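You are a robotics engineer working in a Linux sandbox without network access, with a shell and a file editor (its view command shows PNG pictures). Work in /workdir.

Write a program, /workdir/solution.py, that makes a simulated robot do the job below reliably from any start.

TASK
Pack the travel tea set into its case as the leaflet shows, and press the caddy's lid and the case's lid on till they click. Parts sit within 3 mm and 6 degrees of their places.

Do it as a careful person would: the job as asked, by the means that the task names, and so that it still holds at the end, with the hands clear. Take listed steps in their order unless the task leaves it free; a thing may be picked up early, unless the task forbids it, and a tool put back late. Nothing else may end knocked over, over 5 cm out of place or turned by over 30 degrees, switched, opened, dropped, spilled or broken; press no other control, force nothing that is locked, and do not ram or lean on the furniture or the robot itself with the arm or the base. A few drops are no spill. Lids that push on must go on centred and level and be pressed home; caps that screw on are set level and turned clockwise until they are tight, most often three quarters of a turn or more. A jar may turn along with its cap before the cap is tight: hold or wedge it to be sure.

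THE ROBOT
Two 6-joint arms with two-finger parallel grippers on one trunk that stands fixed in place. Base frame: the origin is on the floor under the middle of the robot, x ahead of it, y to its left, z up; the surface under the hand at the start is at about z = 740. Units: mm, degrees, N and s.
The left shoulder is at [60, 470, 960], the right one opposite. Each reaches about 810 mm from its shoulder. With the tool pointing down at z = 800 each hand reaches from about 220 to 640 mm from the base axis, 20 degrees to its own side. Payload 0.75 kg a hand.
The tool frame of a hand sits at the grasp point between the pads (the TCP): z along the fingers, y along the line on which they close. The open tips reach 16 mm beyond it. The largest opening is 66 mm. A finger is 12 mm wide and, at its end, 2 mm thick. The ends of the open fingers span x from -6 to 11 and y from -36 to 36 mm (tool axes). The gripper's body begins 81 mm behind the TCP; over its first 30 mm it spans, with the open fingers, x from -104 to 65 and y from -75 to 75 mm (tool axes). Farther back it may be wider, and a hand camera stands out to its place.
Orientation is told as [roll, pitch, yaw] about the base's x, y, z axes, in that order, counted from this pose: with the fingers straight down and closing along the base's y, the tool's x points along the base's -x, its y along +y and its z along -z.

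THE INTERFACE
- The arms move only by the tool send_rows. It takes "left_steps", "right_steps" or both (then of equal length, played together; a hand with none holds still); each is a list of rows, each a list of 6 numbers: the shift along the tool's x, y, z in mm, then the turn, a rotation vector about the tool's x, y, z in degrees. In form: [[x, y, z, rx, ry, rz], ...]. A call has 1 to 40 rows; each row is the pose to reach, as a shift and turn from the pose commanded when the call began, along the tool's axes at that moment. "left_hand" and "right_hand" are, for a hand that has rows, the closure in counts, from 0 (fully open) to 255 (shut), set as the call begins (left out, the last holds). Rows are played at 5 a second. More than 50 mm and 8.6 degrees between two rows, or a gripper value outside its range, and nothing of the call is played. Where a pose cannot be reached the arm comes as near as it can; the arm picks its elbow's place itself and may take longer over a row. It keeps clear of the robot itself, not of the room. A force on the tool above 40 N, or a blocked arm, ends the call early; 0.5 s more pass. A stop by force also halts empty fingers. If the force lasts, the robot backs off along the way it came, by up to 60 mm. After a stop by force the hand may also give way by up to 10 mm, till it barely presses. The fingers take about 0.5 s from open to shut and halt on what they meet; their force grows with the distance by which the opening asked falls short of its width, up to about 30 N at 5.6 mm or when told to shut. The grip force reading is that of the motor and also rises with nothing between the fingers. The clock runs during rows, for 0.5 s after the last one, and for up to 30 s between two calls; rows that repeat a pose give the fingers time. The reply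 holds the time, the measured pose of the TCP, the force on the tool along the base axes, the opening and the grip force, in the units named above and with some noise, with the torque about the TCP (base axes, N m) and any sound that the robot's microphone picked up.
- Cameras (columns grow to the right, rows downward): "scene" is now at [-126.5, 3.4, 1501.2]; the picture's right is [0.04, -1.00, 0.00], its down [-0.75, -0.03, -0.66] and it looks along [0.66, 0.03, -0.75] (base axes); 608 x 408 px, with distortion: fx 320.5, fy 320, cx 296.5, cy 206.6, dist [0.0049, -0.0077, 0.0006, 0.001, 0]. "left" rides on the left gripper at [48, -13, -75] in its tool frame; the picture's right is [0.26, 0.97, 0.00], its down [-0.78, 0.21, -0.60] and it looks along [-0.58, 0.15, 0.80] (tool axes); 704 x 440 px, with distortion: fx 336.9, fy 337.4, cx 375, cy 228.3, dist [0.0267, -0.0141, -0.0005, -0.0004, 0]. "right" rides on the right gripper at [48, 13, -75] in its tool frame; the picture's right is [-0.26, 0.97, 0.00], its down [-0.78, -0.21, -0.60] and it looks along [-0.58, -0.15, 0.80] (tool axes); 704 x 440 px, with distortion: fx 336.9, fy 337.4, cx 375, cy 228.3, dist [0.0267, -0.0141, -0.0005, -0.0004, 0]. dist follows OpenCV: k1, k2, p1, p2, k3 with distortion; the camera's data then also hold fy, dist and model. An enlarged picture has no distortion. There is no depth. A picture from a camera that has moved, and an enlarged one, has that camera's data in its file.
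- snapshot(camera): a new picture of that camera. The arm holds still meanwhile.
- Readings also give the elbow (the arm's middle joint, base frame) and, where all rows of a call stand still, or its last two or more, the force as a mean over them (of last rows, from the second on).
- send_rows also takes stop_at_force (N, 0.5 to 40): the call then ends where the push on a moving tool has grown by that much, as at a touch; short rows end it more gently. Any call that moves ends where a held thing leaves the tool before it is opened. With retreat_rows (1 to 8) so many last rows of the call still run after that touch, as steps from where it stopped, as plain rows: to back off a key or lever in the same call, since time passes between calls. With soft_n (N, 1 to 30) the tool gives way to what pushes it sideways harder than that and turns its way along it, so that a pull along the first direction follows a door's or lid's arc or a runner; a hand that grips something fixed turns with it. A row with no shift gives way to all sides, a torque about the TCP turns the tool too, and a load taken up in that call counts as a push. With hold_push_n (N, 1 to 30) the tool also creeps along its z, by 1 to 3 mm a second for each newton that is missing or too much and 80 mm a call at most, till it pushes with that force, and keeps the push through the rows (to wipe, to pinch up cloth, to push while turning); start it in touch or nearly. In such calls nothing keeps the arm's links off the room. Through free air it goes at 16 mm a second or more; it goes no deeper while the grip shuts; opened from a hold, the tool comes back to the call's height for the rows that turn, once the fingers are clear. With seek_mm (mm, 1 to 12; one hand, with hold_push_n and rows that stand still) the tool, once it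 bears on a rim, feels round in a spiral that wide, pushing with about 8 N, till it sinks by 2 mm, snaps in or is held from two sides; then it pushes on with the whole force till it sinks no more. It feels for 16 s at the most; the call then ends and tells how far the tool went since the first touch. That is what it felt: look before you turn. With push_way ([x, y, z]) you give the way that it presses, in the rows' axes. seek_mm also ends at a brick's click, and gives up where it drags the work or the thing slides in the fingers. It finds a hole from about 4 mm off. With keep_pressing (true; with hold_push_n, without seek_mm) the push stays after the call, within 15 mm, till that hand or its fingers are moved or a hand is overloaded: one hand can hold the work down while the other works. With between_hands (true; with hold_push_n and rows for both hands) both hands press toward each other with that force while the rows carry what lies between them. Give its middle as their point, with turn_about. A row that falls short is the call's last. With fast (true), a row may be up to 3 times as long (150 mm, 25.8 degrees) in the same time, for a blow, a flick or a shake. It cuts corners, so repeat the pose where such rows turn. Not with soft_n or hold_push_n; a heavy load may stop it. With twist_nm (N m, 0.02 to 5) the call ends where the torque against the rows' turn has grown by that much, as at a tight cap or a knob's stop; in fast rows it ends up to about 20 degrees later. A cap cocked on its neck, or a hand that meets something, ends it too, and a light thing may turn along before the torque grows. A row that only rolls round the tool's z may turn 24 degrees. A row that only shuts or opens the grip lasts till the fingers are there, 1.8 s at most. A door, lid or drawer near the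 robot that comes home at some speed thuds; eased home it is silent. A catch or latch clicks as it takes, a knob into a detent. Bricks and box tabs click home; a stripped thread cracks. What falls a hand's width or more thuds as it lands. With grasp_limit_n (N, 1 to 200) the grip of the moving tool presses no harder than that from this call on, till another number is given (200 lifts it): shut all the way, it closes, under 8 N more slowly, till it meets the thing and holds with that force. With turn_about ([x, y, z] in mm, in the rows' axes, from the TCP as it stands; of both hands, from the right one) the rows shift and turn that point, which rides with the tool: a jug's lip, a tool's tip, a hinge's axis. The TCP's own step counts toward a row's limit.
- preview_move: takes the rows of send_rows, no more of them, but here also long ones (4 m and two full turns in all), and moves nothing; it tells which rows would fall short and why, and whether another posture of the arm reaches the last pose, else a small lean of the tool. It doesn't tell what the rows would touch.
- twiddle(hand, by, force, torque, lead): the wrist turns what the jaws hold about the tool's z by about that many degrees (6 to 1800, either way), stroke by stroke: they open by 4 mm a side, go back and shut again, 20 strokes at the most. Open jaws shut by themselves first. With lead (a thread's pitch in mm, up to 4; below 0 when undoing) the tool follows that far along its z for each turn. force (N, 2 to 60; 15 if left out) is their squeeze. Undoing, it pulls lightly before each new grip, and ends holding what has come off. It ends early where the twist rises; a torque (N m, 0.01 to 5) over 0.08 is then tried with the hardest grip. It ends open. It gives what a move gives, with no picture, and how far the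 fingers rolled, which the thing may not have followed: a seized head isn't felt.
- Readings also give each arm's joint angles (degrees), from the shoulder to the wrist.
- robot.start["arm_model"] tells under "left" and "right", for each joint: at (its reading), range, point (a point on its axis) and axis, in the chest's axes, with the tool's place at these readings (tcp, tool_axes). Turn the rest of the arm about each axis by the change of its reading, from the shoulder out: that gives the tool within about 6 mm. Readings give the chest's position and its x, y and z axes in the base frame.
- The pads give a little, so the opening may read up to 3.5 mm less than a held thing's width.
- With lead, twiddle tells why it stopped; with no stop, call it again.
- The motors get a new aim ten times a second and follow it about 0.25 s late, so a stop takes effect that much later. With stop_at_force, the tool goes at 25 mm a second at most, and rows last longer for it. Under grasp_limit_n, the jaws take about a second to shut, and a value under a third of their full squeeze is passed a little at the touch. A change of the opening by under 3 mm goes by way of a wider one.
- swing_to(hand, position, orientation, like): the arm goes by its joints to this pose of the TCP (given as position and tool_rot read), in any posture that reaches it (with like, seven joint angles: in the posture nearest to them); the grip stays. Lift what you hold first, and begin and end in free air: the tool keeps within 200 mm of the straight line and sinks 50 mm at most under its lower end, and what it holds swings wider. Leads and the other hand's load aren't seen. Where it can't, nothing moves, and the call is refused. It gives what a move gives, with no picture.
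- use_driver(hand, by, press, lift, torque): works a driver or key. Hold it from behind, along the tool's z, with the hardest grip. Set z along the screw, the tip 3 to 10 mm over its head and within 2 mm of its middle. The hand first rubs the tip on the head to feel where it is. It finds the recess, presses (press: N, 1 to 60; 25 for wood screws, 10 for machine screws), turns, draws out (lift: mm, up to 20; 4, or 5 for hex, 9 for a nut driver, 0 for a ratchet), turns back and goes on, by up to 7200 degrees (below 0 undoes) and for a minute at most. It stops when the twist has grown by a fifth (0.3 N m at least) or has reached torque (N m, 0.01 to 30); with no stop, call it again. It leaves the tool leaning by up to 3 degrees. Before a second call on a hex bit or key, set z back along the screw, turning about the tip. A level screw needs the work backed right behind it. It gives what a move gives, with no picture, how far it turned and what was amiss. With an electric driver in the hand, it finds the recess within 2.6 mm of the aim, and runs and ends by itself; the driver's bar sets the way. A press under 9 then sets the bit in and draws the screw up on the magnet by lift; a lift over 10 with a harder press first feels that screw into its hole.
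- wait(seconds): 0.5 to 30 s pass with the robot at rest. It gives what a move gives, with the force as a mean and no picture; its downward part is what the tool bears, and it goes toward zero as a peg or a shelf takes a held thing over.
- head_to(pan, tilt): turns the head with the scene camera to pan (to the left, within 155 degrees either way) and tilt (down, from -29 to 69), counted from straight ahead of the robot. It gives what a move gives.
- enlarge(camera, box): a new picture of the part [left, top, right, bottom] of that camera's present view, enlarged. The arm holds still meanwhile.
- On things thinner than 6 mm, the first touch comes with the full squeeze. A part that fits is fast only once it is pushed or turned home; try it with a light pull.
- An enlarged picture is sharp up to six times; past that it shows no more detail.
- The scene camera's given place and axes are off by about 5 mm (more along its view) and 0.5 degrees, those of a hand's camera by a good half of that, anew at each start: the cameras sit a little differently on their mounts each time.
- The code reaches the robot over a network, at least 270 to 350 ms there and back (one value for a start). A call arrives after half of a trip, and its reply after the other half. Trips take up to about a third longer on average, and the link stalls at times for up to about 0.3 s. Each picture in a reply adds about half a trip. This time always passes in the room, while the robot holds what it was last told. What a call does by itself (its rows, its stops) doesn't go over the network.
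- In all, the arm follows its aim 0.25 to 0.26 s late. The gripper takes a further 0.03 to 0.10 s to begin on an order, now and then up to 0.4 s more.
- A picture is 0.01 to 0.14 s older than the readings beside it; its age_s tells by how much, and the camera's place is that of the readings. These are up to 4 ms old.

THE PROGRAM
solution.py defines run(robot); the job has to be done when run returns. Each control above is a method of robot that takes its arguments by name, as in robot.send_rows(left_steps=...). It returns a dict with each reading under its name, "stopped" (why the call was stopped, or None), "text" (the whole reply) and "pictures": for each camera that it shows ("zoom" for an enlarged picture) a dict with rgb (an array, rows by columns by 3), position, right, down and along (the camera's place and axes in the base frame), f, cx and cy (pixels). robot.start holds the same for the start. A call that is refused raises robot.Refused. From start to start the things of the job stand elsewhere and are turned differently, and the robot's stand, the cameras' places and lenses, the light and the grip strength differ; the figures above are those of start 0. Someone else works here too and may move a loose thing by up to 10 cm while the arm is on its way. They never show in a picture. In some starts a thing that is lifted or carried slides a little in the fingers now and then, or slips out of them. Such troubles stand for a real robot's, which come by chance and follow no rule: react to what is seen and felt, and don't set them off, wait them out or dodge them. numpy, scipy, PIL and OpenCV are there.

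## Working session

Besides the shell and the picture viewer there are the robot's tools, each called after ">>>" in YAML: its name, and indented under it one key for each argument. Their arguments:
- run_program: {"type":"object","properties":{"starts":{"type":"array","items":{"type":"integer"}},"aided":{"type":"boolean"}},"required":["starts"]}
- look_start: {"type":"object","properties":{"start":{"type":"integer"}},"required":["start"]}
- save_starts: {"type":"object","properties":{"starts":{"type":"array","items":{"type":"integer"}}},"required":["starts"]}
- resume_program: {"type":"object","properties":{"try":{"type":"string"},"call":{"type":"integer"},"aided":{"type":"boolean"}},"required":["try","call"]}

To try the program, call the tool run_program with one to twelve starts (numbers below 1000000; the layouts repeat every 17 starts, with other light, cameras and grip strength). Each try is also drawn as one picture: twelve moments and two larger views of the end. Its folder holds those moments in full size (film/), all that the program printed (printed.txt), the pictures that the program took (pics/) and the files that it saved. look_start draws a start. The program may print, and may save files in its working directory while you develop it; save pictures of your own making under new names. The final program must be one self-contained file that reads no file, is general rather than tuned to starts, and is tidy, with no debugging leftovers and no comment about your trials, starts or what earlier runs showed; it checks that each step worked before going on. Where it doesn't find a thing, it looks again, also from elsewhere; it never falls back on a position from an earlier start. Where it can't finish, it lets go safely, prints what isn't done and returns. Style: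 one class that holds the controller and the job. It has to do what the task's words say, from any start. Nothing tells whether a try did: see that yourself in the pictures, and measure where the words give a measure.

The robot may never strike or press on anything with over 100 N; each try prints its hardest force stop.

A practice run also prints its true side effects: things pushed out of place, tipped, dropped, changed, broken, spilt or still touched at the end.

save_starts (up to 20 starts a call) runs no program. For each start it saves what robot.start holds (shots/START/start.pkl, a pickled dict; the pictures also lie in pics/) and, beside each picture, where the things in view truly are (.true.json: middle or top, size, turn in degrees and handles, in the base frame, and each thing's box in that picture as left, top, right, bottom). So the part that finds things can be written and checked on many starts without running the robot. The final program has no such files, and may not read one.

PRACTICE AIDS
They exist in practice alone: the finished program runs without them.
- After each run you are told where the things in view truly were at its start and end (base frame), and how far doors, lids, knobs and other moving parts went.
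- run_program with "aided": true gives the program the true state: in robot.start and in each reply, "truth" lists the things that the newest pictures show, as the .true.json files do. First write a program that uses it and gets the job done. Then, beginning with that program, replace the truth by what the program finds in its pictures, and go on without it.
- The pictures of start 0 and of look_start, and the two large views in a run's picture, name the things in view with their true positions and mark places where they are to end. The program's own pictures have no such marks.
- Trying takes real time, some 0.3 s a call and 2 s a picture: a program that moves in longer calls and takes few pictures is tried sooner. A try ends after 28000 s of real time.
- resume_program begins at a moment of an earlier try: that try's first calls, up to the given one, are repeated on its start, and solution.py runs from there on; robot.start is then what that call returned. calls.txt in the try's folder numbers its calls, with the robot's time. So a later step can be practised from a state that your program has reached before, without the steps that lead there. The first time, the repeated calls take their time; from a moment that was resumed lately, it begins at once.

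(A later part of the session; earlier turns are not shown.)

```bash
cd /workdir; sed -n 1,520p p6_job.py
```

```text
# ---------------------------------------------------------------- grips and steps

FULL_OPENING = 66.0

# The spot on a part where the fingers bear (they close along its y), how far the tips reach below
# that, how thick the part is there, and how wide the fingers stand before and after they hold it.
Grip = namedtuple('Grip', 'spot depth width before after')


def grips(height, *rest, offset=0):
    return [Grip(upright(0, y, height), *rest) for y in sorted({offset, -offset})]


def web_grips():
    """The case is taken by the foam between two of its wells."""
    for (*first, near, _), (*second, far, _) in permutations(WELLS.values(), 2):
        way = np.subtract(second, first)
        width = norm(way) - near - far
        if width < 45:
            spot = upright(*first + unit(way) * (near + width / 2), FOAM_TOP - 4, np.arctan2(way[1], way[0]) / RAD - 90)
            yield Grip(spot, 5, width, width + 16, width + 14)


GRIPS = {
    'case': list(web_grips()),
    'pitcher': grips(50, 10, 2.5, 18, 9, offset=34.8),
    'teapot': grips(40, 4, 7.5, 20, 13, offset=33.2),
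    'strainer': grips(29, 7, 7.3, 20, 12, offset=28.9),
    'teapot lid': grips(24, 6, 15, 36, 26),
    'cup': grips(29, 8, 52, 66, 59),
    'caddy': grips(42, 7, 44, 62, 50),
    'caddy lid': grips(10, 5.5, 46, 62, 54),
    'scoop': grips(14, 4.5, 2.5, 13, 8, offset=9.75),
    'persimmon': grips(12, 3, 38, 56, 43),
    'case lid': grips(86, 13, 16, 44, 36),
}
EMPTY = 0.9                                         # the opening below which nothing is held
WEIGHTS = {'case': 3.0, 'case lid': 3.8}            # N that the arm bears; the other parts hardly count
SKEWS = {'case': 10, 'case lid': 13, 'scoop': 13}   # how far askew the fingers may take these, to reach them

# Where a part goes, the height of its foot in the case, how far above that seat it first meets what
# takes it in, how far above the seat it is let go, and how closely it follows the part below it.
Step = namedtuple('Step', 'kind place foot entry drop follow', defaults=[0])
PLACES = {**{name: well[:2] for name, well in WELLS.items()}, 'slot': SLOT[:2], 'top': (0, 0)}
LEAFLET = [
    Step('pitcher', 'pot', 8, 30, 0.5),
    Step('teapot', 'pot', 27, 36, 1, follow=0.6),
    Step('strainer', 'pot', 38, 29, 13.5, follow=0.7),
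    Step('teapot lid', 'pot', 62, 10, 0.5, follow=0.6),
    *[Step('cup', well, 14.5 + 9.7 * layer, 23.5, 4.5) for layer in range(3) for well in ('cups 1', 'cups 2')],
    Step('caddy', 'caddy', 8, 30, 0.5),
    Step('caddy lid', 'caddy', 59, 7, 0, follow=1),
    Step('scoop', 'slot', 31, 7, 0.5),
    Step('persimmon', 'persimmon', 24, 14, 6.5),
    Step('case lid', 'top', 30, 8, 0),
]
SNAP_LIDS = ('caddy lid', 'case lid')

# How a part is handled: hold is the tool's pose in the part's frame, and turn is the part's turn,
# which does not show on it, against the place where it goes.
Plan = namedtuple('Plan', 'cost arm grip lean hold turn')


class Setback(Exception):
    """Something went amiss; the step is begun again after a fresh look."""


def paced(start, orders):
    """The same poses, with more between those that lie too far apart for one row."""
    result = []
    for order in orders:
        twist = gap(start, order)
        count = int(max(norm(twist[:3]) / 49, norm(twist[3:]) / 8.4)) + 1
        result += [nudged(start, twist * (k + 1) / count) for k in range(count)]
        start = order
    return result


def backed_off(tool, up, back):
    """The tool raised, and drawn back toward its camera's side, from where it sees the spot below."""
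    return shifted(tool, Z * up + unit(tool[:3, 0] * [1, 1, 0]) * back)


# ---------------------------------------------------------------- the job

class Packer:
    """Drives the robot through the job."""
    HOME = np.array([365.0, 10.0])   # where both hands reach all over the case from above
    PARKING = np.array([340.0, 450.0, 1070.0])
    LOOKOUTS = [(380, 330, 900), (350, 120, 900), (260, 480, 930), (260, 100, 930), (470, 420, 930), (470, 180, 930)]
    WATCH_POSTS = [(-122, 20, -8), (-75, 15, -3), (-100, 20, -6), (-135, 15, -8), (-60, 15, 0)]   # bearing, lean, turn
    NUDGES = [(0, 0), (0, 0), (1, 0), (-1, 0), (0, 1), (0, -1)]
    MAP_PITCH = 5

    def __init__(self, robot):
        self.robot, self.belief = robot, Belief()
        self.arms = [Arm(self.belief, side, robot.start) for side in ('left', 'right')]
        self.head = Frame(self.belief, pose(), spread(6, 0.6))
        self.case = Thing(self.belief, 'case')
        self.things = [self.case] + [Thing(self.belief, step.kind) for step in LEAFLET]
        self.stacks = {place: [] for place in PLACES}
        self.bare = self.back = None   # the chart of the table
        self.in_work = None            # the part of the present step, once it is chosen

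    def report(self, *words):
        print(*words)

    # ------------------------------------------------------------ the job, step by step

    def run(self):
        steps = list(LEAFLET)
        try:
            self.persist(self.get_ready)
            while steps:
                self.persist(self.pack, steps[0])
                self.report('packed:', steps.pop(0).kind)
        except Setback as setback:
            self.report(f'giving up ({setback}); not done:', ', '.join(step.kind for step in steps))
        finally:
            with suppress(Setback):
                self.persist(self.clear_hands, tries=3)

    def persist(self, action, *arguments, tries=8):
        for attempt in range(tries):
            try:
                if attempt:
                    self.clear_hands()
                    self.survey()
                return action(*arguments)
            except (Setback, self.robot.Refused) as setback:
                self.report('setback:', setback)
                last = setback
        raise Setback(last)

    def get_ready(self):
        """Finds all the things, and learns from them how each arm's readings err."""
        for arm in self.arms:
            self.match(Picture(self.robot.start['pictures'][arm.side]), arm.camera, arm.tool, fingers(arm.opening))
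            self.swing(arm, self.PARKING * [1, arm.sign, 1])
        self.call('head_to', pan=0, tilt=52)
        self.survey()
        for arm in self.arms:
            for lookout in self.LOOKOUTS[:2]:
                self.look_out(arm, lookout)

    def pack(self, step):
        """Puts the next part in its seat, unless an earlier attempt has left it there."""
        self.bring_case()
        part = self.choose(step)
        if part.parent is not self.case or not self.sits(part, step):
            plan = self.plan(part, shifted(self.seat(step), Z * step.drop))
            if plan is None or plan.lean > 20 or plan.arm.skew(part.pose @ plan.hold) > 6:
                self.set_aside(part)
                plan = self.plan(part, shifted(self.seat(step), Z * step.drop))
            self.pick(part, plan)
            self.insert(part, plan, step)
        if part.kind in SNAP_LIDS and not part.snapped:
            self.press_home(part)
        self.stacks[step.place].append(part)
        self.in_work = None

    def choose(self, step):
        """The part for a step: the one in work, looked for in the case if it is not on the table, or the nearest."""
        if self.case.lost:
            raise Setback('the case is not to be seen')
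        if self.in_work and (self.in_work.lost or self.in_work.parent is self.case):
            self.search_case(self.in_work, step)
            if not self.in_work.lost:
                return self.in_work
        loose = [thing for thing in self.loose_parts() if thing.kind == step.kind]
        if not loose:
            raise Setback(f'the {step.kind} is not to be seen')
        self.in_work = min(loose, key=lambda thing: norm(thing.place - self.case.place))
        return self.in_work

    def seat(self, step):
        """The pose in which a part belongs."""
        spot = np.array(PLACES[step.place], float)
        for below in self.stacks[step.place][-1:]:
            spot += step.follow * (apply(below.local, Z * below.shape.height)[:2] - spot)
        return self.case.pose @ upright(*spot, step.foot)

    def sits(self, part, step, above=0.0):
        """Whether a part lies level in its seat, or at most so far above it."""
        off, tilt = gap(self.seat(step), part.pose), tilt_of(part.pose)
        self.report('  sits', part.kind, off[:3], round(tilt, 1))
        return norm(off[:2]) < 2.8 and tilt < 5 and -4 < off[2] < above + 4 - tilt * RAD * part.shape.radius / 2

    def bring_case(self):
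        """Clears the way for the case and slides it to where both hands work well."""
        if self.case.lost or norm(self.case.place[:2] - self.HOME) < 45 and abs(wrapped(yaw_of(self.case.pose) - 90, 180)) < 25:
            return
        routes = [self.route(self.HOME + [0, aside], lateness) for aside in (0, 25) for lateness in (1, 0.4, 2.5, 0.1, 10)]
        route = min(routes, key=lambda route: sum(thing.shape.radius ** 2 for thing in self.in_the_way(route)))
        swept = np.vstack([apply(where, self.case.shape.outline * share) for where in route for share in (0.3, 0.7, 1.1)])
        for thing in self.in_the_way(route):
            self.set_aside(thing, swept)
        plan = self.plan(self.case, route[-1])
        if plan is None:
            return
        arm = plan.arm
        self.grasp(self.case, plan)
        self.move(arm, *[shifted(where @ plan.hold, Z * 2) for where in route[1:]], speed=70, free=False)
        self.move(arm, route[-1] @ plan.hold, speed=40, free=False)
        self.let_go(arm)
        self.case.reset(upright(*self.case.place[:2], TABLE, yaw_of(self.case.pose)), doubt_on_table(4, 3))
        self.inspect(arm, self.case)

    def route(self, end, lateness):
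        """Poses that take the case to lie across the robot at the end; it turns early or late on the way."""
        start, yaw = self.case.place[:2], yaw_of(self.case.pose)
        turn = wrapped(90 - yaw, 180)
        return [upright(*start + (end - start) * share ** max(1, 1 / lateness), TABLE, yaw + turn * share ** max(1, lateness))
                for share in np.linspace(0, 1, 15)]

    def in_the_way(self, route):
        def blocks(thing):
            outline = apply(thing.pose, thing.shape.outline)
            rooms = [self.case.shape.distance(apply(inverse(where), outline)).min() for where in route]
            return min(rooms) < min(20, rooms[0] - 1)
        return sorted(filter(blocks, self.loose_parts()), key=lambda thing: thing.place[0])

    def loose_parts(self):
        return [thing for thing in self.things[1:] if thing.parent is None and not thing.lost]

    def set_aside(self, part, keep_clear=(), dig=True):
        """Moves a part to a free spot within easy reach; first, if need be, what keeps the hand from it."""
        reach = self.plan(part)
        if dig and (reach is None or reach.cost > reach.lean ** 2 / 10 + 200):
            reach = self.plan(part, ignore=self.loose_parts())
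            hand = apply(part.pose @ reach.hold, hand_points(reach.grip.before)) if reach else np.zeros((1, 3))
            for thing in self.loose_parts():
                if thing is not part and thing.room(hand) < 5:
                    self.set_aside(thing, np.vstack([hand, *keep_clear]), dig=False)
        reach = self.plan(part)
        if reach is None:
            raise Setback(f'the {part.kind} is out of reach')
        for spot in self.free_spots(part, reach.arm, keep_clear):
            plan = self.plan(part, spot)
            if plan and plan.cost < reach.cost + 150:
                self.pick(part, plan)
                return self.set_down(plan.arm, spot @ plan.turn)
        raise Setback(f'there is no room for the {part.kind}')

    # ------------------------------------------------------------ handling

    def grasp(self, part, plan):
        """Closes in on a part, looking twice, and shuts the fingers on it."""
        if plan is None:
            raise Setback(f'there is no way to take the {part.kind}')
        arm, grip = plan.arm, plan.grip

        def above(up):
            tool = part.pose @ plan.hold
            return arm.eased(shifted(tool, Z * (part.top - tool[2, 3] + up)))
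        self.travel(arm, backed_off(above(55), 0, 30), opening=FULL_OPENING)
        self.inspect(arm, part)
        self.move(arm, above(12), speed=100)
        self.inspect(arm, part)
        self.move(arm, above(3), speed=40, opening=grip.before)
        self.settle(arm, above(3), 0.7)
        goal = arm.eased(part.pose @ plan.hold)
        self.move(arm, goal, speed=40)
        self.settle(arm, goal, 0.7, tries=2)
        if norm(gap(arm.tool.pose, goal)[:3]) > 4:
            raise Setback(f'the fingers did not get down round the {part.kind}')
        self.set_fingers(arm, 0)
        if arm.opening < EMPTY or abs(arm.opening - grip.width) > 7:
            raise Setback(f'the fingers did not close on the {part.kind}')
        arm.load, arm.grip, arm.origin, arm.borne = part, grip, part.pose, WEIGHTS.get(part.kind, 0.0)
        part.ride_on(arm.tool)
        part.loosen(spread((0.7, 1, 0.7), (3, 2, 1)))

    def pick(self, part, plan):
        self.grasp(part, plan)
        self.move(plan.arm, shifted(plan.arm.tool.pose, Z * 25), speed=60, free=False)
        self.inspect(plan.arm, part)

    def let_go(self, arm):
        """Opens the fingers as far as needed and draws them up and back, to where the camera sees the spot."""
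        part, arm.load, arm.borne = arm.load, None, 0.0
        part.ride_on(None)
        self.send(arm, [arm.order_for(arm.joints, 0)] * 2, arm.grip.after)
        clear = shifted(arm.tool.pose, Z * (part.top + 12 - arm.tool.place[2]))
        self.move(arm, clear, backed_off(clear, 35, 25), speed=80, free=False)
        self.set_fingers(arm, FULL_OPENING)

    def set_down(self, arm, spot):
        part = arm.load
        self.travel(arm, shifted(spot @ inverse(part.local), Z * 20))
        with suppress(Setback):
            self.inspect(arm, part)
        self.move(arm, shifted(spot @ inverse(part.local), Z * 3), speed=60)
        self.move(arm, shifted(spot @ inverse(part.local), -Z * 0.5), speed=20, free=False)
        self.let_go(arm)
        part.reset(spot, doubt_on_table(3, 4))
        self.inspect(arm, part)

    def insert(self, part, plan, step):
        """Lowers the held part into its seat, lets go, and sees that it sits."""
        arm = plan.arm

        def goal(up, nudge=(0, 0)):
            return shifted(self.seat(step) @ plan.turn @ inverse(part.local), [*nudge, up])
        if part.kind == 'case lid':
            self.take_watch(self.other(arm))
            self.travel(arm, goal(70), alone=False)
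            self.inspect(arm, part)
        else:
            self.travel(arm, backed_off(goal(step.entry + 35), 0, 25))
            self.inspect(arm, self.case, part, glimpse=self.stacks[step.place][-1:])
        for nudge in self.NUDGES:
            self.move(arm, goal(step.entry + 6), speed=60)
            self.look_over(arm, part, step)
            if (norm(rotvec(part.local @ plan.hold)) > 8
                    and self.hold_cost(arm, goal(step.drop), plan.grip.width, self.below(self.seat(step)), skew=5) == np.inf):
                raise Setback(f'the {part.kind} hangs askew in the fingers')
            self.move(arm, goal(step.entry + 2, nudge), speed=40)
            self.settle(arm, goal(step.entry + 2, nudge))
            self.lower(arm, goal(0, nudge), step)
            self.look_over(arm, part, step)
            if part.snapped or self.sits(part, step, step.drop):
                break
        else:
            raise Setback(f'the {part.kind} does not go in')
        self.let_go(arm)
        part.reset(inverse(self.case.pose) @ self.seat(step) @ plan.turn, spread(1.5, 2.5), self.case)
        self.inspect(arm, part, glimpse=[self.case])
        if not part.snapped and not self.sits(part, step):
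            raise Setback(f'the {part.kind} does not sit right')

    def take_watch(self, arm):
        """Sets a hand low beside the case, from where it sees how the lid comes down."""
        posts = []
        for bearing, lean, turn in self.WATCH_POSTS:
            place = upright(*self.case.place, bearing * arm.sign) @ pose((-260, 0, 70))
            posts.append(place @ pose(rotation=rot(Z * turn * arm.sign) @ rot(-Y * lean) @ DOWN))
        self.travel(arm, max(posts, key=lambda post: post[0, 3] > 260 and arm.reaches(post)), opening=FULL_OPENING)
        self.inspect(arm, self.case)

    def look_over(self, arm, part, step):
        """Measures a held part against what is to take it in. The case's lid hides that from its own hand."""
        if part.kind != 'case lid':
            return self.inspect(arm, part, glimpse=[self.case] + self.stacks[step.place][-1:])
        self.inspect(arm, part)
        watcher = self.other(arm)
        picture = self.look(watcher)
        for thing in (self.case, part):
            self.measure(picture, watcher.camera, thing)

    def lower(self, arm, seated, step):
        """Goes down in stages, so that a part that has caught on an edge is not forced."""
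        for up in sorted({max(step.entry - depth, step.drop) for depth in (10, 40)}, reverse=True):
            goal = shifted(seated, Z * up)
            self.move(arm, goal, speed=30, free=False)
            self.report('  lower', up, gap(goal, arm.tool.pose))
            if arm.tool.place[2] - goal[2, 3] > 6:
                break
        if arm.tool.place[2] - goal[2, 3] > 3 and up == step.drop:
            self.press(arm, arm.tool.pose, 4)
        self.case.loosen(doubt_on_table(0.5, 0.3))

    def press(self, arm, tool, force):
        """Bears straight down on what the tool touches at this pose."""
        joints = arm.joints_for(shifted(tool, -Z * 2))
        ways = np.sign(joints - arm.joints_for(tool)) * [0, 1, 1, 0, 0, 0]
        reply = self.send(arm, [arm.order_for(joints, ways, Z * (force - less)) for less in (3, 1, 0, 0)])
        self.report('  press', force, gap(tool, arm.tool.pose), reply[arm.side + '_wrist_force'])

    def press_home(self, lid):
        """Presses a lid with the shut fingers, harder and harder, till it clicks."""
        top = upright(*apply(lid.pose, Z * lid.shape.height), yaw_of(lid.pose)) @ pose(rotation=DOWN)
        arm, tool = min(((arm, top @ upright(0, 0, 0, yaw)) for arm in self.arms for yaw in range(0, 360, 90)),
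                        key=lambda choice: self.hold_cost(*choice, 0, [lid], skew=30))
        self.travel(arm, backed_off(tool, 50, 25), opening=FULL_OPENING)
        self.inspect(arm, lid)
        tool = arm.eased(pose(apply(lid.pose, Z * lid.shape.height), tool[:3, :3]))
        self.move(arm, shifted(tool, Z * 4), speed=60, opening=0)
        self.settle(arm, shifted(tool, Z * 4), 0.7)
        self.move(arm, shifted(tool, -Z), speed=20, free=False)
        touch = arm.tool.pose
        for force in (8, 14, 19, 23, 27):
            if not lid.snapped:
                self.press(arm, touch, force)
        self.move(arm, shifted(tool, Z * 20), backed_off(tool, 50, 25), speed=60, free=False)
        if not lid.snapped:
            raise Setback(f'the {lid.kind} did not click')

    def clear_hands(self):
        """Puts back what a hand holds, and parks both."""
        for arm in self.arms:
            if arm.load is self.case:
                self.let_go(arm)
            elif arm.load:
                self.set_down(arm, arm.origin)
            self.park(arm)

    # ------------------------------------------------------------ planning

    def plan(self, part, seat=None, ignore=()):
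        """The least awkward way to take a part and, if a seat is given, to put it there."""
        turns = [upright(0, 0, 0, yaw) for yaw in range(0, 360, part.shape.period or 15)]
        below = [] if seat is None else self.below(seat)
        best = None
        for lean, arm, grip in product(range(0, 51, 5), self.arms, GRIPS[part.kind]):
            cost = lean ** 2 / 10
            if best and cost > best.cost:
                break
            stance = grip.spot @ pose(rotation=rot(-Y * lean) @ DOWN) @ pose(Z * grip.depth)

            def easiest(where, opening, but):
                costs = [self.hold_cost(arm, where @ turn @ stance, opening, but, SKEWS.get(part.kind, 0)) for turn in turns]
                return min(costs), turns[np.argmin(costs)]
            taking, take = easiest(part.pose, grip.before, [*self.below(part.pose), *ignore])
            putting, put = (0, take) if seat is None or taking == np.inf else easiest(seat, grip.after, [part] + below)
            if cost + taking + putting < (best.cost if best else np.inf):
                best = Plan(cost + taking + putting, arm, grip, lean, take @ stance, put @ inverse(take))
        return best

    def below(self, where):
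        return [thing for thing in self.things if thing.distance(where[:3, 3]) < 0]

    def hold_cost(self, arm, wanted, opening, but, skew=0):
        """How awkward it is to have the tool here, leaning by up to skew more; infinite where it cannot be."""
        tool = arm.eased(wanted) if skew else wanted
        extra = norm(gap(wanted, tool)[3:])
        if extra > skew or not arm.reaches(tool):
            return np.inf
        points = apply(tool, hand_points(opening))
        rooms = np.array([thing.room(points) for thing in self.things if thing not in but and norm(thing.place - tool[:3, 3]) < 330])
        if np.any(rooms < 0):
            return np.inf
        beyond = np.max(points[:, 0] - 0.35 * (points[:, 2] - TABLE) - np.interp(points[:, 1], *self.back)) + 10
        roll = arm.solve(arm.flange_for(tool))[5]
        return (np.sum(np.maximum(14 - rooms, 0) ** 2) + max(beyond, 0) * 5 + (roll / 40) ** 2 + extra ** 2
                + max(arm.stretch(tool) - 580, 0) / 4)

    def free_spots(self, part, arm, keep_clear):
        """Places on the table for a part, best first. The case's lid keeps its turn; the scoop points at the shoulder."""
        grid = level_grid(TABLE, self.MAP_PITCH)
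        free = np.pad(self.bare, 1)
        rooms = [cv2.distanceTransform(free, cv2.DIST_L2, 5)[1:-1, 1:-1] * self.MAP_PITCH]
        rooms += [thing.distance(grid) for thing in self.things if thing is not part]
        if len(keep_clear):
            rooms.append(KDTree(keep_clear[:, :2]).query(grid[..., :2])[0])
        offsets = grid[:55, :55] - grid[27, 27]
        footprint = part.distance(part.place + offsets) < 0 if part.kind in WEIGHTS else norm(offsets) < part.shape.radius
        room = cv2.erode(np.min(rooms, axis=0), footprint.astype(np.uint8))
        stretch = norm(grid[..., :2] - arm.shoulder[:2])
        cost = np.maximum(40 - room, 0) ** 2 / 5 + np.maximum(np.abs(stretch - 480) - 65, 0) + norm(grid - part.place) / 10
        cost[(room < 18) | (np.abs(stretch - 420) > 160)] = np.inf
        while cost.min() < np.inf:
            spot = grid.reshape(-1, 3)[cost.argmin()]
            cost[norm(grid - spot) < 70] = np.inf
            yield upright(*spot, yaw_of(part.pose) if part.kind in WEIGHTS else np.arctan2(*(spot - arm.shoulder)[1::-1]) / RAD)

    # ------------------------------------------------------------ seeing

    def survey(self):
        """Finds anew all that stands on the table; what the head does not see, the hands look for."""
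        standing = [thing for thing in self.things if thing.parent is None]
        for thing in standing:
            thing.lost = not any(part.kind == 'case lid' for part in self.contents(thing))
        view = Overview(self.panorama(), self.head.pose)
        self.identify(view, self.head)
        self.chart(view)
        for arm, lookout in product(self.arms, self.LOOKOUTS):
            if any(thing.lost for thing in standing):
                self.look_out(arm, lookout)

    def contents(self, holder):
        return [thing for thing in self.things if thing.parent is holder]

    def search_case(self, part, step):
        """Looks for a part where it was left in the case, at its seat, and on the foam."""
        for arm in self.arms:
            places = [part.pose] if part.parent is self.case else []
            self.travel(arm, pose((*self.seat(step)[:2, 3], TABLE + 160), DOWN), opening=FULL_OPENING)
            picture = self.look(arm)
            part.ride_on(None)
            part.lost = True
            self.measure(picture, arm.camera, self.case)
            view = Overview(picture, arm.camera.pose)
            places += [self.seat(step)] + [sighting.pose for sighting in view.sightings(part.kind, 1, TABLE + FOAM_TOP)]
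            for place in places:
                part.reset(inverse(self.case.pose) @ place, spread(3, 4), self.case)
                if self.measure(picture, arm.camera, part, mishap=part.drift()[1]) and part.local[2, 3] > step.foot - 4:
                    part.lost = False
                    return
            part.reset(NOWHERE, spread(1, 1))

    def chart(self, view):
        """Maps where there is table with nothing on it but things of the set, and how far back that goes."""
        grid = level_grid(TABLE, self.MAP_PITCH)
        rays = (self.head.place - grid) / (self.head.place[2] - TABLE)
        bare = view.bare(grid)
        for thing, share in product(self.things, (0, 0.5, 1)):
            if not thing.lost:
                bare |= thing.distance(grid + rays * share * (thing.top - TABLE)) < 12
        self.bare = cv2.medianBlur(bare.astype(np.uint8), 5)
        behind = (self.bare == 0) & (grid[..., 0] > 560) & (self.bare[len(grid) // 2] > 0)
        self.back = grid[0, :, 1], np.where(behind, grid[..., 0], WORK_AREA[1, 0]).min(axis=0)

    def panorama(self):
        """The work area as the head sees it, pieced together from enlarged pictures."""
        whole = Picture(self.robot.snapshot(camera='scene')['pictures']['scene'])
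        if not self.head.local[:3, 3].any():
            self.head.local = whole.camera
        corners = whole.pixels(apply(inverse(whole.camera), list(product(*WORK_AREA.T, (TABLE, TABLE + 60)))))
        low, high = np.maximum(corners.min(axis=0), 0), np.minimum(corners.max(axis=0), whole.size - 1)
        size = (high - low) / [3, 2] + 4
        boxes = [np.r_[corner, corner + size].round().tolist() for corner in product(
            np.linspace(low[0], high[0] - size[0], 3), np.linspace(low[1], high[1] - size[1], 2))]
        return stitched([self.robot.enlarge(camera='scene', box=box)['pictures']['zoom'] for box in boxes])

    def look_out(self, arm, lookout):
        self.travel(arm, pose(np.multiply(lookout, [1, arm.sign, 1]), DOWN), opening=FULL_OPENING)
        self.identify(Overview(self.look(arm), arm.camera.pose), arm.camera)
```

```bash
cd /workdir; sed -n 521,680p p6_job.py
```

```text
    def identify(self, view, camera):
        """Pairs what a view shows with the things on the table; only lost ones may have gone far."""
        waiting = [thing for thing in self.things if thing.parent is None]
        taken = [] if self.case.lost else [(self.case.shape, self.case.pose)]
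        sightings = [sighting for kind, count in Counter(thing.kind for thing in waiting).items()
                     for sighting in view.sightings(kind, count, contents=self.contents(self.case) if kind == 'case' else ())]
        for merit, kind, where, seen in sorted(sightings, key=lambda sighting: (sighting.kind != 'case', -sighting.merit)):
            thing = min((thing for thing in waiting if thing.kind == kind), key=lambda thing: norm(thing.place - where[:3, 3]), default=None)
            overlaps = kind != 'case' and any(shape.distance(apply(inverse(other), where[:3, 3])) < 10 for shape, other in taken)
            if merit < 0.35 or thing is None or overlaps:
                continue
            where = where @ thing.shape.twin(inverse(where) @ thing.pose)
            expected, slopes = thing.seen_from(camera)
            off = gap(expected, view.back @ where)
            if off @ np.linalg.solve(self.belief.doubt(slopes) + spread(2, 3), off) > 16:
                if not thing.lost:
                    continue
                thing.reset(where, doubt_on_table(40, 20))
            seen = seen @ thing.shape.twin(inverse(seen) @ expected)
            if self.measure(view.picture, camera, thing, start=seen):
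                thing.lost = False
                waiting.remove(thing)
                taken.append((thing.shape, where))

    def look(self, arm):
        picture = Picture(self.robot.snapshot(camera=arm.side)['pictures'][arm.side])
        arm.joints = arm.solve(picture.camera @ inverse(arm.told_mount))
        return picture

    def inspect(self, arm, *things, glimpse=()):
        """Measures things with a hand's camera; those to glimpse need not show."""
        picture = self.look(arm)
        for thing in (*glimpse, *things):
            usual, mishap = thing.drift()
            thing.loosen(usual)
            if not self.measure(picture, arm.camera, thing, mishap=mishap if thing in things else None) and thing in things:
                raise Setback(f'the {thing.kind} is not where it was')

    def measure(self, picture, camera, thing, **hints):
        back = inverse(camera.pose)
        picture.screens = [(other.shape, back @ other.pose) for other in self.things if other is not thing and not other.lost]
        picture.screens += [(fingers(arm.opening), back @ arm.tool.pose) for arm in self.arms]
        return self.match(picture, camera, thing, thing.shape, 0.35, **hints)

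    def match(self, picture, camera, frame, shape, least=0.0, start=None, mishap=None):
        """Fits a shape where the frame is believed to be, or as far off as a mishap takes it, and learns from that."""
        expected, slopes = frame.seen_from(camera)
        doubt = self.belief.doubt(slopes) + spread(0.4, 0.4)
        fit = picture.fit(shape, expected, doubt, None if start is None else (start, spread(1.5, 1)))
        if mishap is not None:
            wider = doubt + slopes[:, frame.slots] @ mishap @ slopes[:, frame.slots].T
            farther = picture.fit(shape, expected, wider)
            if farther and farther.score > max(fit.score if fit else 0, least) + 0.09:
                self.report('  MOVED', gap(expected, farther.frame), fit and fit.score, farther.score)
                frame.loosen(mishap)
                fit, doubt = farther, wider
        self.last_fit = fit
        if fit is None or fit.score < least:
            return False
        pull = (fit.information + np.linalg.inv(doubt)) @ gap(expected, fit.frame)
        softened = np.linalg.inv(np.eye(6) + fit.information @ spread(0.15, 0.25))
        self.belief.learn(slopes, softened @ fit.information, softened @ pull)
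        return True

    # ------------------------------------------------------------ moving

    def other(self, arm):
        return self.arms[arm is self.arms[0]]

    def park(self, arm):
        spot = self.PARKING * [1, arm.sign, 1]
        if norm(arm.tool.place - spot) > 60:
            self.travel(arm, pose(spot, DOWN))
            self.swing(arm, spot)

    def travel(self, arm, goal, opening=None, alone=True):
        """Goes up, over all that stands in the way, and down to the goal; as a rule the other arm makes room."""
        if alone and goal[2, 3] < self.PARKING[2] - 1 and not self.other(arm).load:
            self.park(self.other(arm))
        start, points = arm.tool.pose, hand_points(max(arm.opening, opening or 0))
        if arm.load:
            points = np.vstack([points, apply(arm.load.local, arm.load.shape.outline)])
        height = min(start[2, 3], goal[2, 3])
        for step in map(arm.eased, [start] + arm.between(start, goal, int(norm(gap(start, goal)[:2]) / 20) + 1)):
            spots = apply(step, points)
            for thing in self.things:
                over = thing.distance(spots) < 15
                if thing is not arm.load and over.any():
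                    height = max(height, step[2, 3] + thing.top + 15 - spots[over, 2].min())
        corners = [shifted(end, Z * (height - end[2, 3])) for end in (start, goal) if height > end[2, 3] + 1]
        if opening is not None and abs(opening - arm.opening) > 1 and height > start[2, 3] + 1:
            self.move(arm, corners.pop(0), free=False)
        self.move(arm, *corners, goal, opening=opening)

    def move(self, arm, *goals, speed=190, opening=None, free=True):
        """Takes the tool through these poses in straight lines; in free air it has to arrive."""
        path = [arm.tool.pose]
        for goal in goals:
            path += arm.between(path[-1], goal, int(norm(gap(path[-1], goal)[:3]) / speed * 5) + 1)
        joints = np.array([arm.joints] + [arm.joints_for(arm.eased(step)) for step in path[1:]])
        steps = np.diff(joints, axis=0)
        ways = np.sign(steps) * (np.abs(steps) > [0.03, 0.06, 0.08, 0.08, 0.1, 0.15])
        orders = [arm.order_for(*row, -Z * arm.borne) for row in zip(joints[1:], ways)]
        orders += [orders[-1], arm.order_for(joints[-1], 0.3 * ways[-1], -Z * arm.borne)]
        self.send(arm, paced(arm.commanded, orders), opening)
        if free and np.abs(joints[-1] - arm.joints).max() > 4:
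            raise Setback(f'the {arm.side} arm did not get where it was sent')

    def settle(self, arm, goal, within=0.4, tries=6):
        """Corrects the pose till the readings agree with it."""
        bias = np.zeros(6)
        for attempt in range(tries):
            miss = gap(arm.tool.pose, arm.eased(goal))
            if norm(miss[:2]) < within and abs(miss[2]) < 3 * within and norm(miss[3:]) < 2 * within:
                break
            bias += 0.3 * miss * bool(attempt)
            self.move(arm, nudged(goal, bias), speed=40)

    def set_fingers(self, arm, opening):
        self.send(arm, [arm.commanded] * 2, opening)

    def swing(self, arm, position):
        self.call('swing_to', hand=arm.side, position=list(position), orientation=[0, 0, 0])
        arm.commanded = pose(position, DOWN)

    def send(self, arm, orders, opening=None):
        """Plays commanded poses, and sets the opening of the fingers as they begin."""
        grip = {} if opening is None else {arm.side + '_hand': round(255 * (1 - opening / FULL_OPENING))}
        while orders:
            steps = [inverse(arm.commanded) @ order for order in orders[:40]]
            steps = list(takewhile(lambda step: norm(rotvec(step)) < 170, steps))
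            reply = self.call('send_rows', **{arm.side + '_steps': [np.r_[step[:3, 3], rotvec(step)].tolist() for step in steps]}, **grip)
            arm.commanded, orders = orders[len(steps) - 1], orders[len(steps):]
            short = any('out of reach' in key for key in reply)
            if reply['stopped'] or short:
                arm.commanded = arm.reading(reply)
            if arm.load and arm.opening < EMPTY:
                part, arm.load, arm.borne = arm.load, None, 0.0
                part.reset(upright(*part.place[:2], TABLE, yaw_of(part.pose)), doubt_on_table(40, 20))
                raise Setback(f'the {part.kind} slipped out of the fingers')
            if reply['stopped'] or short:
                raise Setback(reply['stopped'] or f'the {arm.side} arm fell short')
        return reply

    def call(self, control, **arguments):
        reply = getattr(self.robot, control)(**arguments)
        for arm in self.arms:
            before = arm.joints
            arm.note(reply)
            arm.tool.loosen(spread(0.2, 0.06) * min(norm(arm.joints - before) / 40, 1))
        if self.in_work and self.in_work.kind in SNAP_LIDS and 'snap' in str(reply.get('heard')):
            self.in_work.snapped = True
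        return reply


def run(robot):
    Packer(robot).run()
```

```bash
cd /workdir; cat p5_world.py p1_math.py
```

```text
# ---------------------------------------------------------------- what is where

class Belief:
    """A Kalman filter over all that is known only roughly: arms, cameras and things."""

    def __init__(self):
        self.members, self.covariance = [], np.zeros((0, 0))

    def enrol(self, member, doubt):
        first = len(self.covariance)
        self.members.append(member)
        self.covariance = block_diag(self.covariance, doubt)
        return slice(first, len(self.covariance))

    def doubt(self, slopes):
        return slopes @ self.covariance @ slopes.T

    def learn(self, slopes, information, pull):
        """Takes in a measured twist; pull is the information times what was measured."""
        gain = self.covariance @ slopes.T @ np.linalg.inv(np.eye(len(slopes)) + information @ self.doubt(slopes))
        change = gain @ pull
        self.covariance -= gain @ information @ slopes @ self.covariance
        self.covariance = (self.covariance + self.covariance.T) / 2
        for member in self.members:
            member.correct(change[member.slots])


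class Frame:
    """A pose in the belief, which rides on a parent or stands in the base frame."""

    def __init__(self, belief, local, doubt, parent=None):
        self.belief, self.local, self.parent = belief, local, parent
        self.slots = belief.enrol(self, doubt)

    @property
    def pose(self):
        return self.parent.pose @ self.local if self.parent else self.local

    @property
    def place(self):
        return self.pose[:3, 3]

    def correct(self, change):
        self.local = nudged(self.local, change)

    def slopes(self):
        """How the pose, as a twist, depends on the belief's unknowns."""
        outer = self.parent.pose[:3, :3] if self.parent else np.eye(3)
        result = np.zeros((6, len(self.belief.covariance)))
        result[:, self.slots] = both(outer)
        return result + lever(outer @ self.local[:3, 3]) @ self.parent.slopes() if self.parent else result

    def seen_from(self, other):
        """The pose in another's frame, and its slopes."""
        if other is None:
            return self.pose, self.slopes()
        outer, inner = other.pose, self.pose
        return inverse(outer) @ inner, both(outer).T @ (self.slopes() - lever(inner[:3, 3] - outer[:3, 3]) @ other.slopes())

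    def ride_on(self, parent):
        self.local, slopes = self.seen_from(parent)
        self.parent = parent
        change = np.eye(len(self.belief.covariance))
        change[self.slots] = slopes
        self.belief.covariance = change @ self.belief.covariance @ change.T

    def loosen(self, doubt):
        self.belief.covariance[self.slots, self.slots] += doubt

    def reset(self, local, doubt, parent=None):
        self.local, self.parent = local, parent
        self.belief.covariance[self.slots] = self.belief.covariance[:, self.slots] = 0
        self.loosen(doubt)


NOWHERE = pose((-5000, 0, 0))


class Thing(Frame):
    """A part of the set. It has no parent while it stands on the table, and lies far off till it is found."""

    def __init__(self, belief, kind):
        super().__init__(belief, NOWHERE, spread(1, 1))
        self.kind, self.shape = kind, SHAPES[kind]
        self.lost, self.snapped = True, False

    @property
    def top(self):
        return self.place[2] + self.shape.height

    def drift(self):
        """How far it may have moved between two looks: as a rule, and by mishap."""
        if self.parent is None:
            return doubt_on_table(0.7, 0.4), doubt_on_table(6, 3)
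        if isinstance(self.parent, Thing):
            return spread(0.1, 0.1), spread((3, 3, 4), (7, 7, 2))
        about_tips = lever(self.local[:3, 3])
        return spread(0.7, 1.5), about_tips @ spread((3, 0.7, 4), (2, 8, 2)) @ about_tips.T

    def distance(self, points):
        return self.shape.distance(apply(inverse(upright(*self.place, yaw_of(self.pose))), points))

    def room(self, points):
        """The least distance from these points to the thing's side or top."""
        return np.maximum(self.distance(points), points[:, 2] - self.top).min()


# ---------------------------------------------------------------- arms

DOWN = np.diag([-1.0, 1.0, -1.0])   # the tool's axes with the fingers straight down


class Arm:
    """An arm's geometry, the error of its readings, and the friction of its joints."""
    UPPER, FOREARM, HAND = np.array([60.0, 0, 300]), 300.0, 199.7
    FLANGE = np.array([[0, 0, 1], [0, 1, 0], [-1, 0, 0]], float)
    TIPS = pose((4, 0, 16))   # the frame that is steered, the "tool", lies between the fingertips
    STRETCH = 596             # the farthest that the wrist goes from the shoulder
    STIFFNESS = np.array([0.75, 4.6, 4.0, 0.18, 0.65, 0.18])   # N m a degree
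    LOWEST, HIGHEST = np.array([-100, -60, 28, -90, 15, -155]), np.array([100, 69, 165, 90, 120, 155])

    def __init__(self, belief, side, start):
        self.belief, self.side = belief, side
        self.sign = 1 if side == 'left' else -1
        self.shoulder = np.array([60.0, 470 * self.sign, 960])
        self.senses = np.array([-self.sign, 1, 1, -self.sign, 1, -self.sign])
        self.errors = np.zeros(15)   # of the joints' zeros, their sag under weight, the shoulder's place
        self.slots = belief.enrol(self, np.diag(np.r_[[2.0] * 6, 0.01, 1, 2, 0.01, 6, 0.01, [3] * 3] ** 2))
        self.tool = Frame(belief, self.TIPS, spread(3, 2), self)
        self.told_mount = inverse(self.reading(start)) @ Picture(start['pictures'][side]).camera
        self.camera = Frame(belief, inverse(self.TIPS) @ self.told_mount, spread(3, 0.35), self.tool)
        self.commanded = self.reading(start)
        self.joints = self.solve(self.commanded)
        self.opening = start[side + '_gripper_width']
        self.load = self.grip = self.origin = None   # what it holds, how, and where that stood
        self.borne = 0.0               # the weight that hangs on the tool

    def reading(self, reply):
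        turn = Rotation.from_euler('xyz', reply[self.side + '_tool_rot'], degrees=True)
        return pose(reply[self.side + '_position'], turn.as_matrix() @ DOWN)

    def note(self, reply):
        """Takes in the readings of a reply; the pose and the joints are each rounded, so both are used."""
        joints = np.delete(reply[self.side + '_joint angles'], 2)
        tool, turning = self.turning(joints)
        weighted = turning.T / [0.08, 0.08, 0.08, 0.04, 0.04, 0.04] / 0.06
        self.joints = joints + np.linalg.solve(weighted @ turning + np.eye(6) / 0.04 ** 2, weighted @ gap(tool, self.reading(reply)))
        self.opening = reply[self.side + '_gripper_width']

    def chain(self, joints):
        """The tool's pose at these joint angles, and a point on and the axis of each joint."""
        angles = joints * self.senses
        waist = rot(Z * angles[0])
        upper = waist @ rot(Y * angles[1])
        fore = upper @ rot(Y * (angles[2] - 90))
        rolled = fore @ rot(X * angles[3])
        bent = rolled @ rot(Y * angles[4])
        elbow = self.shoulder + upper @ self.UPPER
        wrist = elbow + fore[:, 0] * self.FOREARM
        axes = np.array([Z, waist[:, 1], waist[:, 1], fore[:, 0], rolled[:, 1], bent[:, 0]]) * self.senses[:, None]
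        return (pose(wrist + bent[:, 0] * self.HAND, bent @ rot(X * angles[5]) @ self.FLANGE),
                np.array([self.shoulder, self.shoulder, elbow, wrist, wrist, wrist]), axes)

    def turning(self, joints):
        """The pose at these joint angles, and its twist for a degree of each."""
        tool, points, axes = self.chain(joints)
        return tool, np.c_[np.cross(axes, tool[:3, 3] - points) * RAD, axes].T

    def solve(self, tool):
        """The joint angles for a pose of the tool; out of reach, the arm is stretched toward it."""
        wrist = tool[:3, 3] - self.HAND * tool[:3, 2] - self.shoulder
        upper, crook = norm(self.UPPER), np.arctan2(self.UPPER[0], self.UPPER[2])
        bend = np.arccos(np.clip((wrist @ wrist - upper ** 2 - self.FOREARM ** 2) / (2 * upper * self.FOREARM), -1, 1))
        rise = np.arctan2(wrist[2], norm(wrist[:2])) + np.arctan2(self.FOREARM * np.sin(bend), upper + self.FOREARM * np.cos(bend))
        first = np.array([np.arctan2(wrist[1], wrist[0]), np.pi / 2 - crook - rise, bend + crook]) / RAD
        rest = (rot(Z * first[0]) @ rot(Y * (first[1] + first[2] - 90))).T @ tool[:3, :3] @ self.FLANGE.T
        last = [np.arctan2(rest[1, 0], -rest[2, 0]), np.arccos(np.clip(rest[0, 0], -1, 1)), np.arctan2(rest[0, 1], rest[0, 2])]
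        return np.r_[first, np.array(last) / RAD] * self.senses

    def weight(self, joints):
        """How hard the arm's weight turns each joint, about 1 at the stretched shoulder."""
        tool, points, axes = self.chain(joints)
        elbow, wrist = points[2:4]
        masses = [(0.4 * self.shoulder + 0.6 * elbow, 1.0, 2), ((elbow + wrist) / 2, 0.9, 3), (wrist + 90 * tool[:3, 2], 1.0, 6)]
        return -sum(mass * np.cross(axes, spot - points)[:, 2] * (np.arange(6) < borne) for spot, mass, borne in masses) / 1000

    def true_joints(self, joints):
        return joints + self.errors[:6] + self.errors[6:12] * self.weight(joints)

    @property
    def pose(self):
        return shifted(self.chain(self.true_joints(self.joints))[0], self.errors[12:])

    def slopes(self):
        turning = self.turning(self.true_joints(self.joints))[1]
        result = np.zeros((6, len(self.belief.covariance)))
        result[:, self.slots] = np.c_[turning, turning * self.weight(self.joints), np.eye(6, 3)]
        return result

    def correct(self, change):
        self.errors += change

    def joints_for(self, tool):
        """What the joints read when the tool truly stands at this pose."""
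        joints = self.solve(self.flange_for(tool)) - self.errors[:6]
        return joints - self.errors[6:12] * self.weight(joints)

    def flange_for(self, tool):
        return shifted(tool @ inverse(self.tool.local), -self.errors[12:])

    def stretch(self, tool):
        return norm(apply(self.flange_for(tool), -Z * self.HAND) - self.shoulder)

    def eased(self, tool):
        """The pose, leaning toward the shoulder as far as it takes to reach it."""
        axis = unit(np.cross(Z, self.shoulder - tool[:3, 3]))
        for _ in range(25):
            excess = max(self.stretch(tool) - self.STRETCH, 3 * min(self.joints_for(tool)[1] - self.HIGHEST[1], 2))
            if excess < 0:
                break
            tool = nudged(tool, np.r_[0, 0, 0, axis * min(excess / 3.5 + 0.02, 3)])
        return tool

    def skew(self, tool):
        return norm(gap(tool, self.eased(tool))[3:])

    def reaches(self, tool):
        joints = self.joints_for(tool)
        return self.stretch(tool) < self.STRETCH and np.all((joints > self.LOWEST) & (joints < self.HIGHEST))

    def between(self, start, goal, count):
        """Poses along a straight line, on which the wrist rolls the way that its range allows."""
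        def parts(tool):
            axis = np.cross(tool[:3, 2], Z)
            tilt = unit(axis) * np.arcsin(min(norm(axis), 1)) / RAD
            ahead = np.arctan2(*(tool[:3, 3] - self.shoulder)[1::-1]) / RAD
            return np.r_[tool[:3, 3], tilt, ahead + wrapped(yaw_of(rot(-tilt) @ tool[:3, :3] @ DOWN) - ahead)]
        first, last = parts(start), parts(goal)
        count = max(count, int(norm(last[3:] - first[3:]) / 6.5) + 1)
        return [pose(row[:3], rot(row[3:6]) @ rot(Z * row[6]) @ DOWN) for row in np.linspace(first, last, count + 1)[1:]]

    def order_for(self, joints, ways, force=(0, 0, 0)):
        """The pose to command so that the joints, moving these ways (-1 to 1), rest here under a force."""
        load = abs(self.weight(joints)[1])
        tool, turning = self.turning(joints)
        torques = force @ (lever(tool[:3, :3] @ self.TIPS[:3, 3]) @ turning)[:3] / RAD / 1000
        sag = np.array([0, 0.15 + 1.45 * load, 0.28, 0, 0.12, 0]) + torques / self.STIFFNESS
        friction = np.array([0.16, 0.62 + 0.68 * load, 0.33, 0.08, 0.19, 0.14])
        return self.chain(joints - sag + ways * friction)[0]
"""Packs the travel tea set into its case, in the order of the leaflet.

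Lengths are in mm and angles in degrees. A pose is a 4 x 4 matrix in the base frame; a part's
own frame lies in the middle of its underside, with z up.
"""
from collections import Counter, namedtuple
from contextlib import suppress
from itertools import islice, permutations, product, takewhile

import cv2
import numpy as np
from scipy.linalg import block_diag
from scipy.signal import correlate
from scipy.spatial import KDTree
from scipy.spatial.transform import Rotation

X, Y, Z = np.eye(3)
RAD = np.pi / 180
TABLE = 740.0
WORK_AREA = np.array([[220, -640], [760, 660]], float)   # the corners of what is searched


# ---------------------------------------------------------------- poses

def rot(vector):
    return cv2.Rodrigues(np.asarray(vector, float) * RAD)[0]


def rotvec(matrix):
    return Rotation.from_matrix(matrix[:3, :3]).as_rotvec(degrees=True)


def pose(position=(0, 0, 0), rotation=np.eye(3)):
    result = np.eye(4)
    result[:3, :3], result[:3, 3] = rotation, position
    return result


def upright(x, y, z, yaw=0.0):
    return pose((x, y, z), rot(Z * yaw))


def inverse(frame):
    return pose(-frame[:3, 3] @ frame[:3, :3], frame[:3, :3].T)


def apply(frame, points):
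    return np.asarray(points, float) @ frame[:3, :3].T + frame[:3, 3]


def nudged(frame, twist):
    """The pose shifted, and turned about its own origin, along the outer axes."""
    return pose(frame[:3, 3] + twist[:3], rot(twist[3:]) @ frame[:3, :3])


def shifted(frame, shift):
    return pose(frame[:3, 3] + shift, frame[:3, :3])


def gap(start, end):
    """The twist with which nudged() takes start to end."""
    return np.r_[end[:3, 3] - start[:3, 3], rotvec(end[:3, :3] @ start[:3, :3].T)]


def lever(arm):
    """Takes a twist about one point to the same twist about a point that lies arm away."""
    result = np.eye(6)
    result[:3, 3:] = np.cross(np.eye(3), arm).T * RAD
    return result


def both(rotation):
    """Takes a twist from the axes of this rotation to the outer ones."""
    return np.kron(np.eye(2), rotation[:3, :3])


def yaw_of(frame):
    return np.arctan2(frame[1, 0], frame[0, 0]) / RAD


def tilt_of(frame):
    return np.arccos(np.clip(frame[2, 2], -1, 1)) / RAD


def wrapped(angle, period=360.0):
    return (angle + period / 2) % period - period / 2


def norm(vectors):
    return np.linalg.norm(vectors, axis=-1)


def unit(vectors):
    return vectors / (norm(vectors)[..., None] + 1e-9)


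def spread(shift, turn):
    """Covariance of a twist from standard deviations (one for all axes, or one for each)."""
    return np.diag(np.r_[np.broadcast_to(shift, 3), np.broadcast_to(turn, 3)].astype(float) ** 2)



def doubt_on_table(shift, turn):
    return spread((shift, shift, 0.2), (0.1, 0.1, turn))


def level_grid(z, pitch):
    """Points all over the work area at one height; rows run along x and columns along y."""
    x, y = np.meshgrid(*[np.arange(low, high, pitch) for low, high in WORK_AREA.T], indexing='ij')
    return np.dstack([x, y, np.full_like(x, z)])
```

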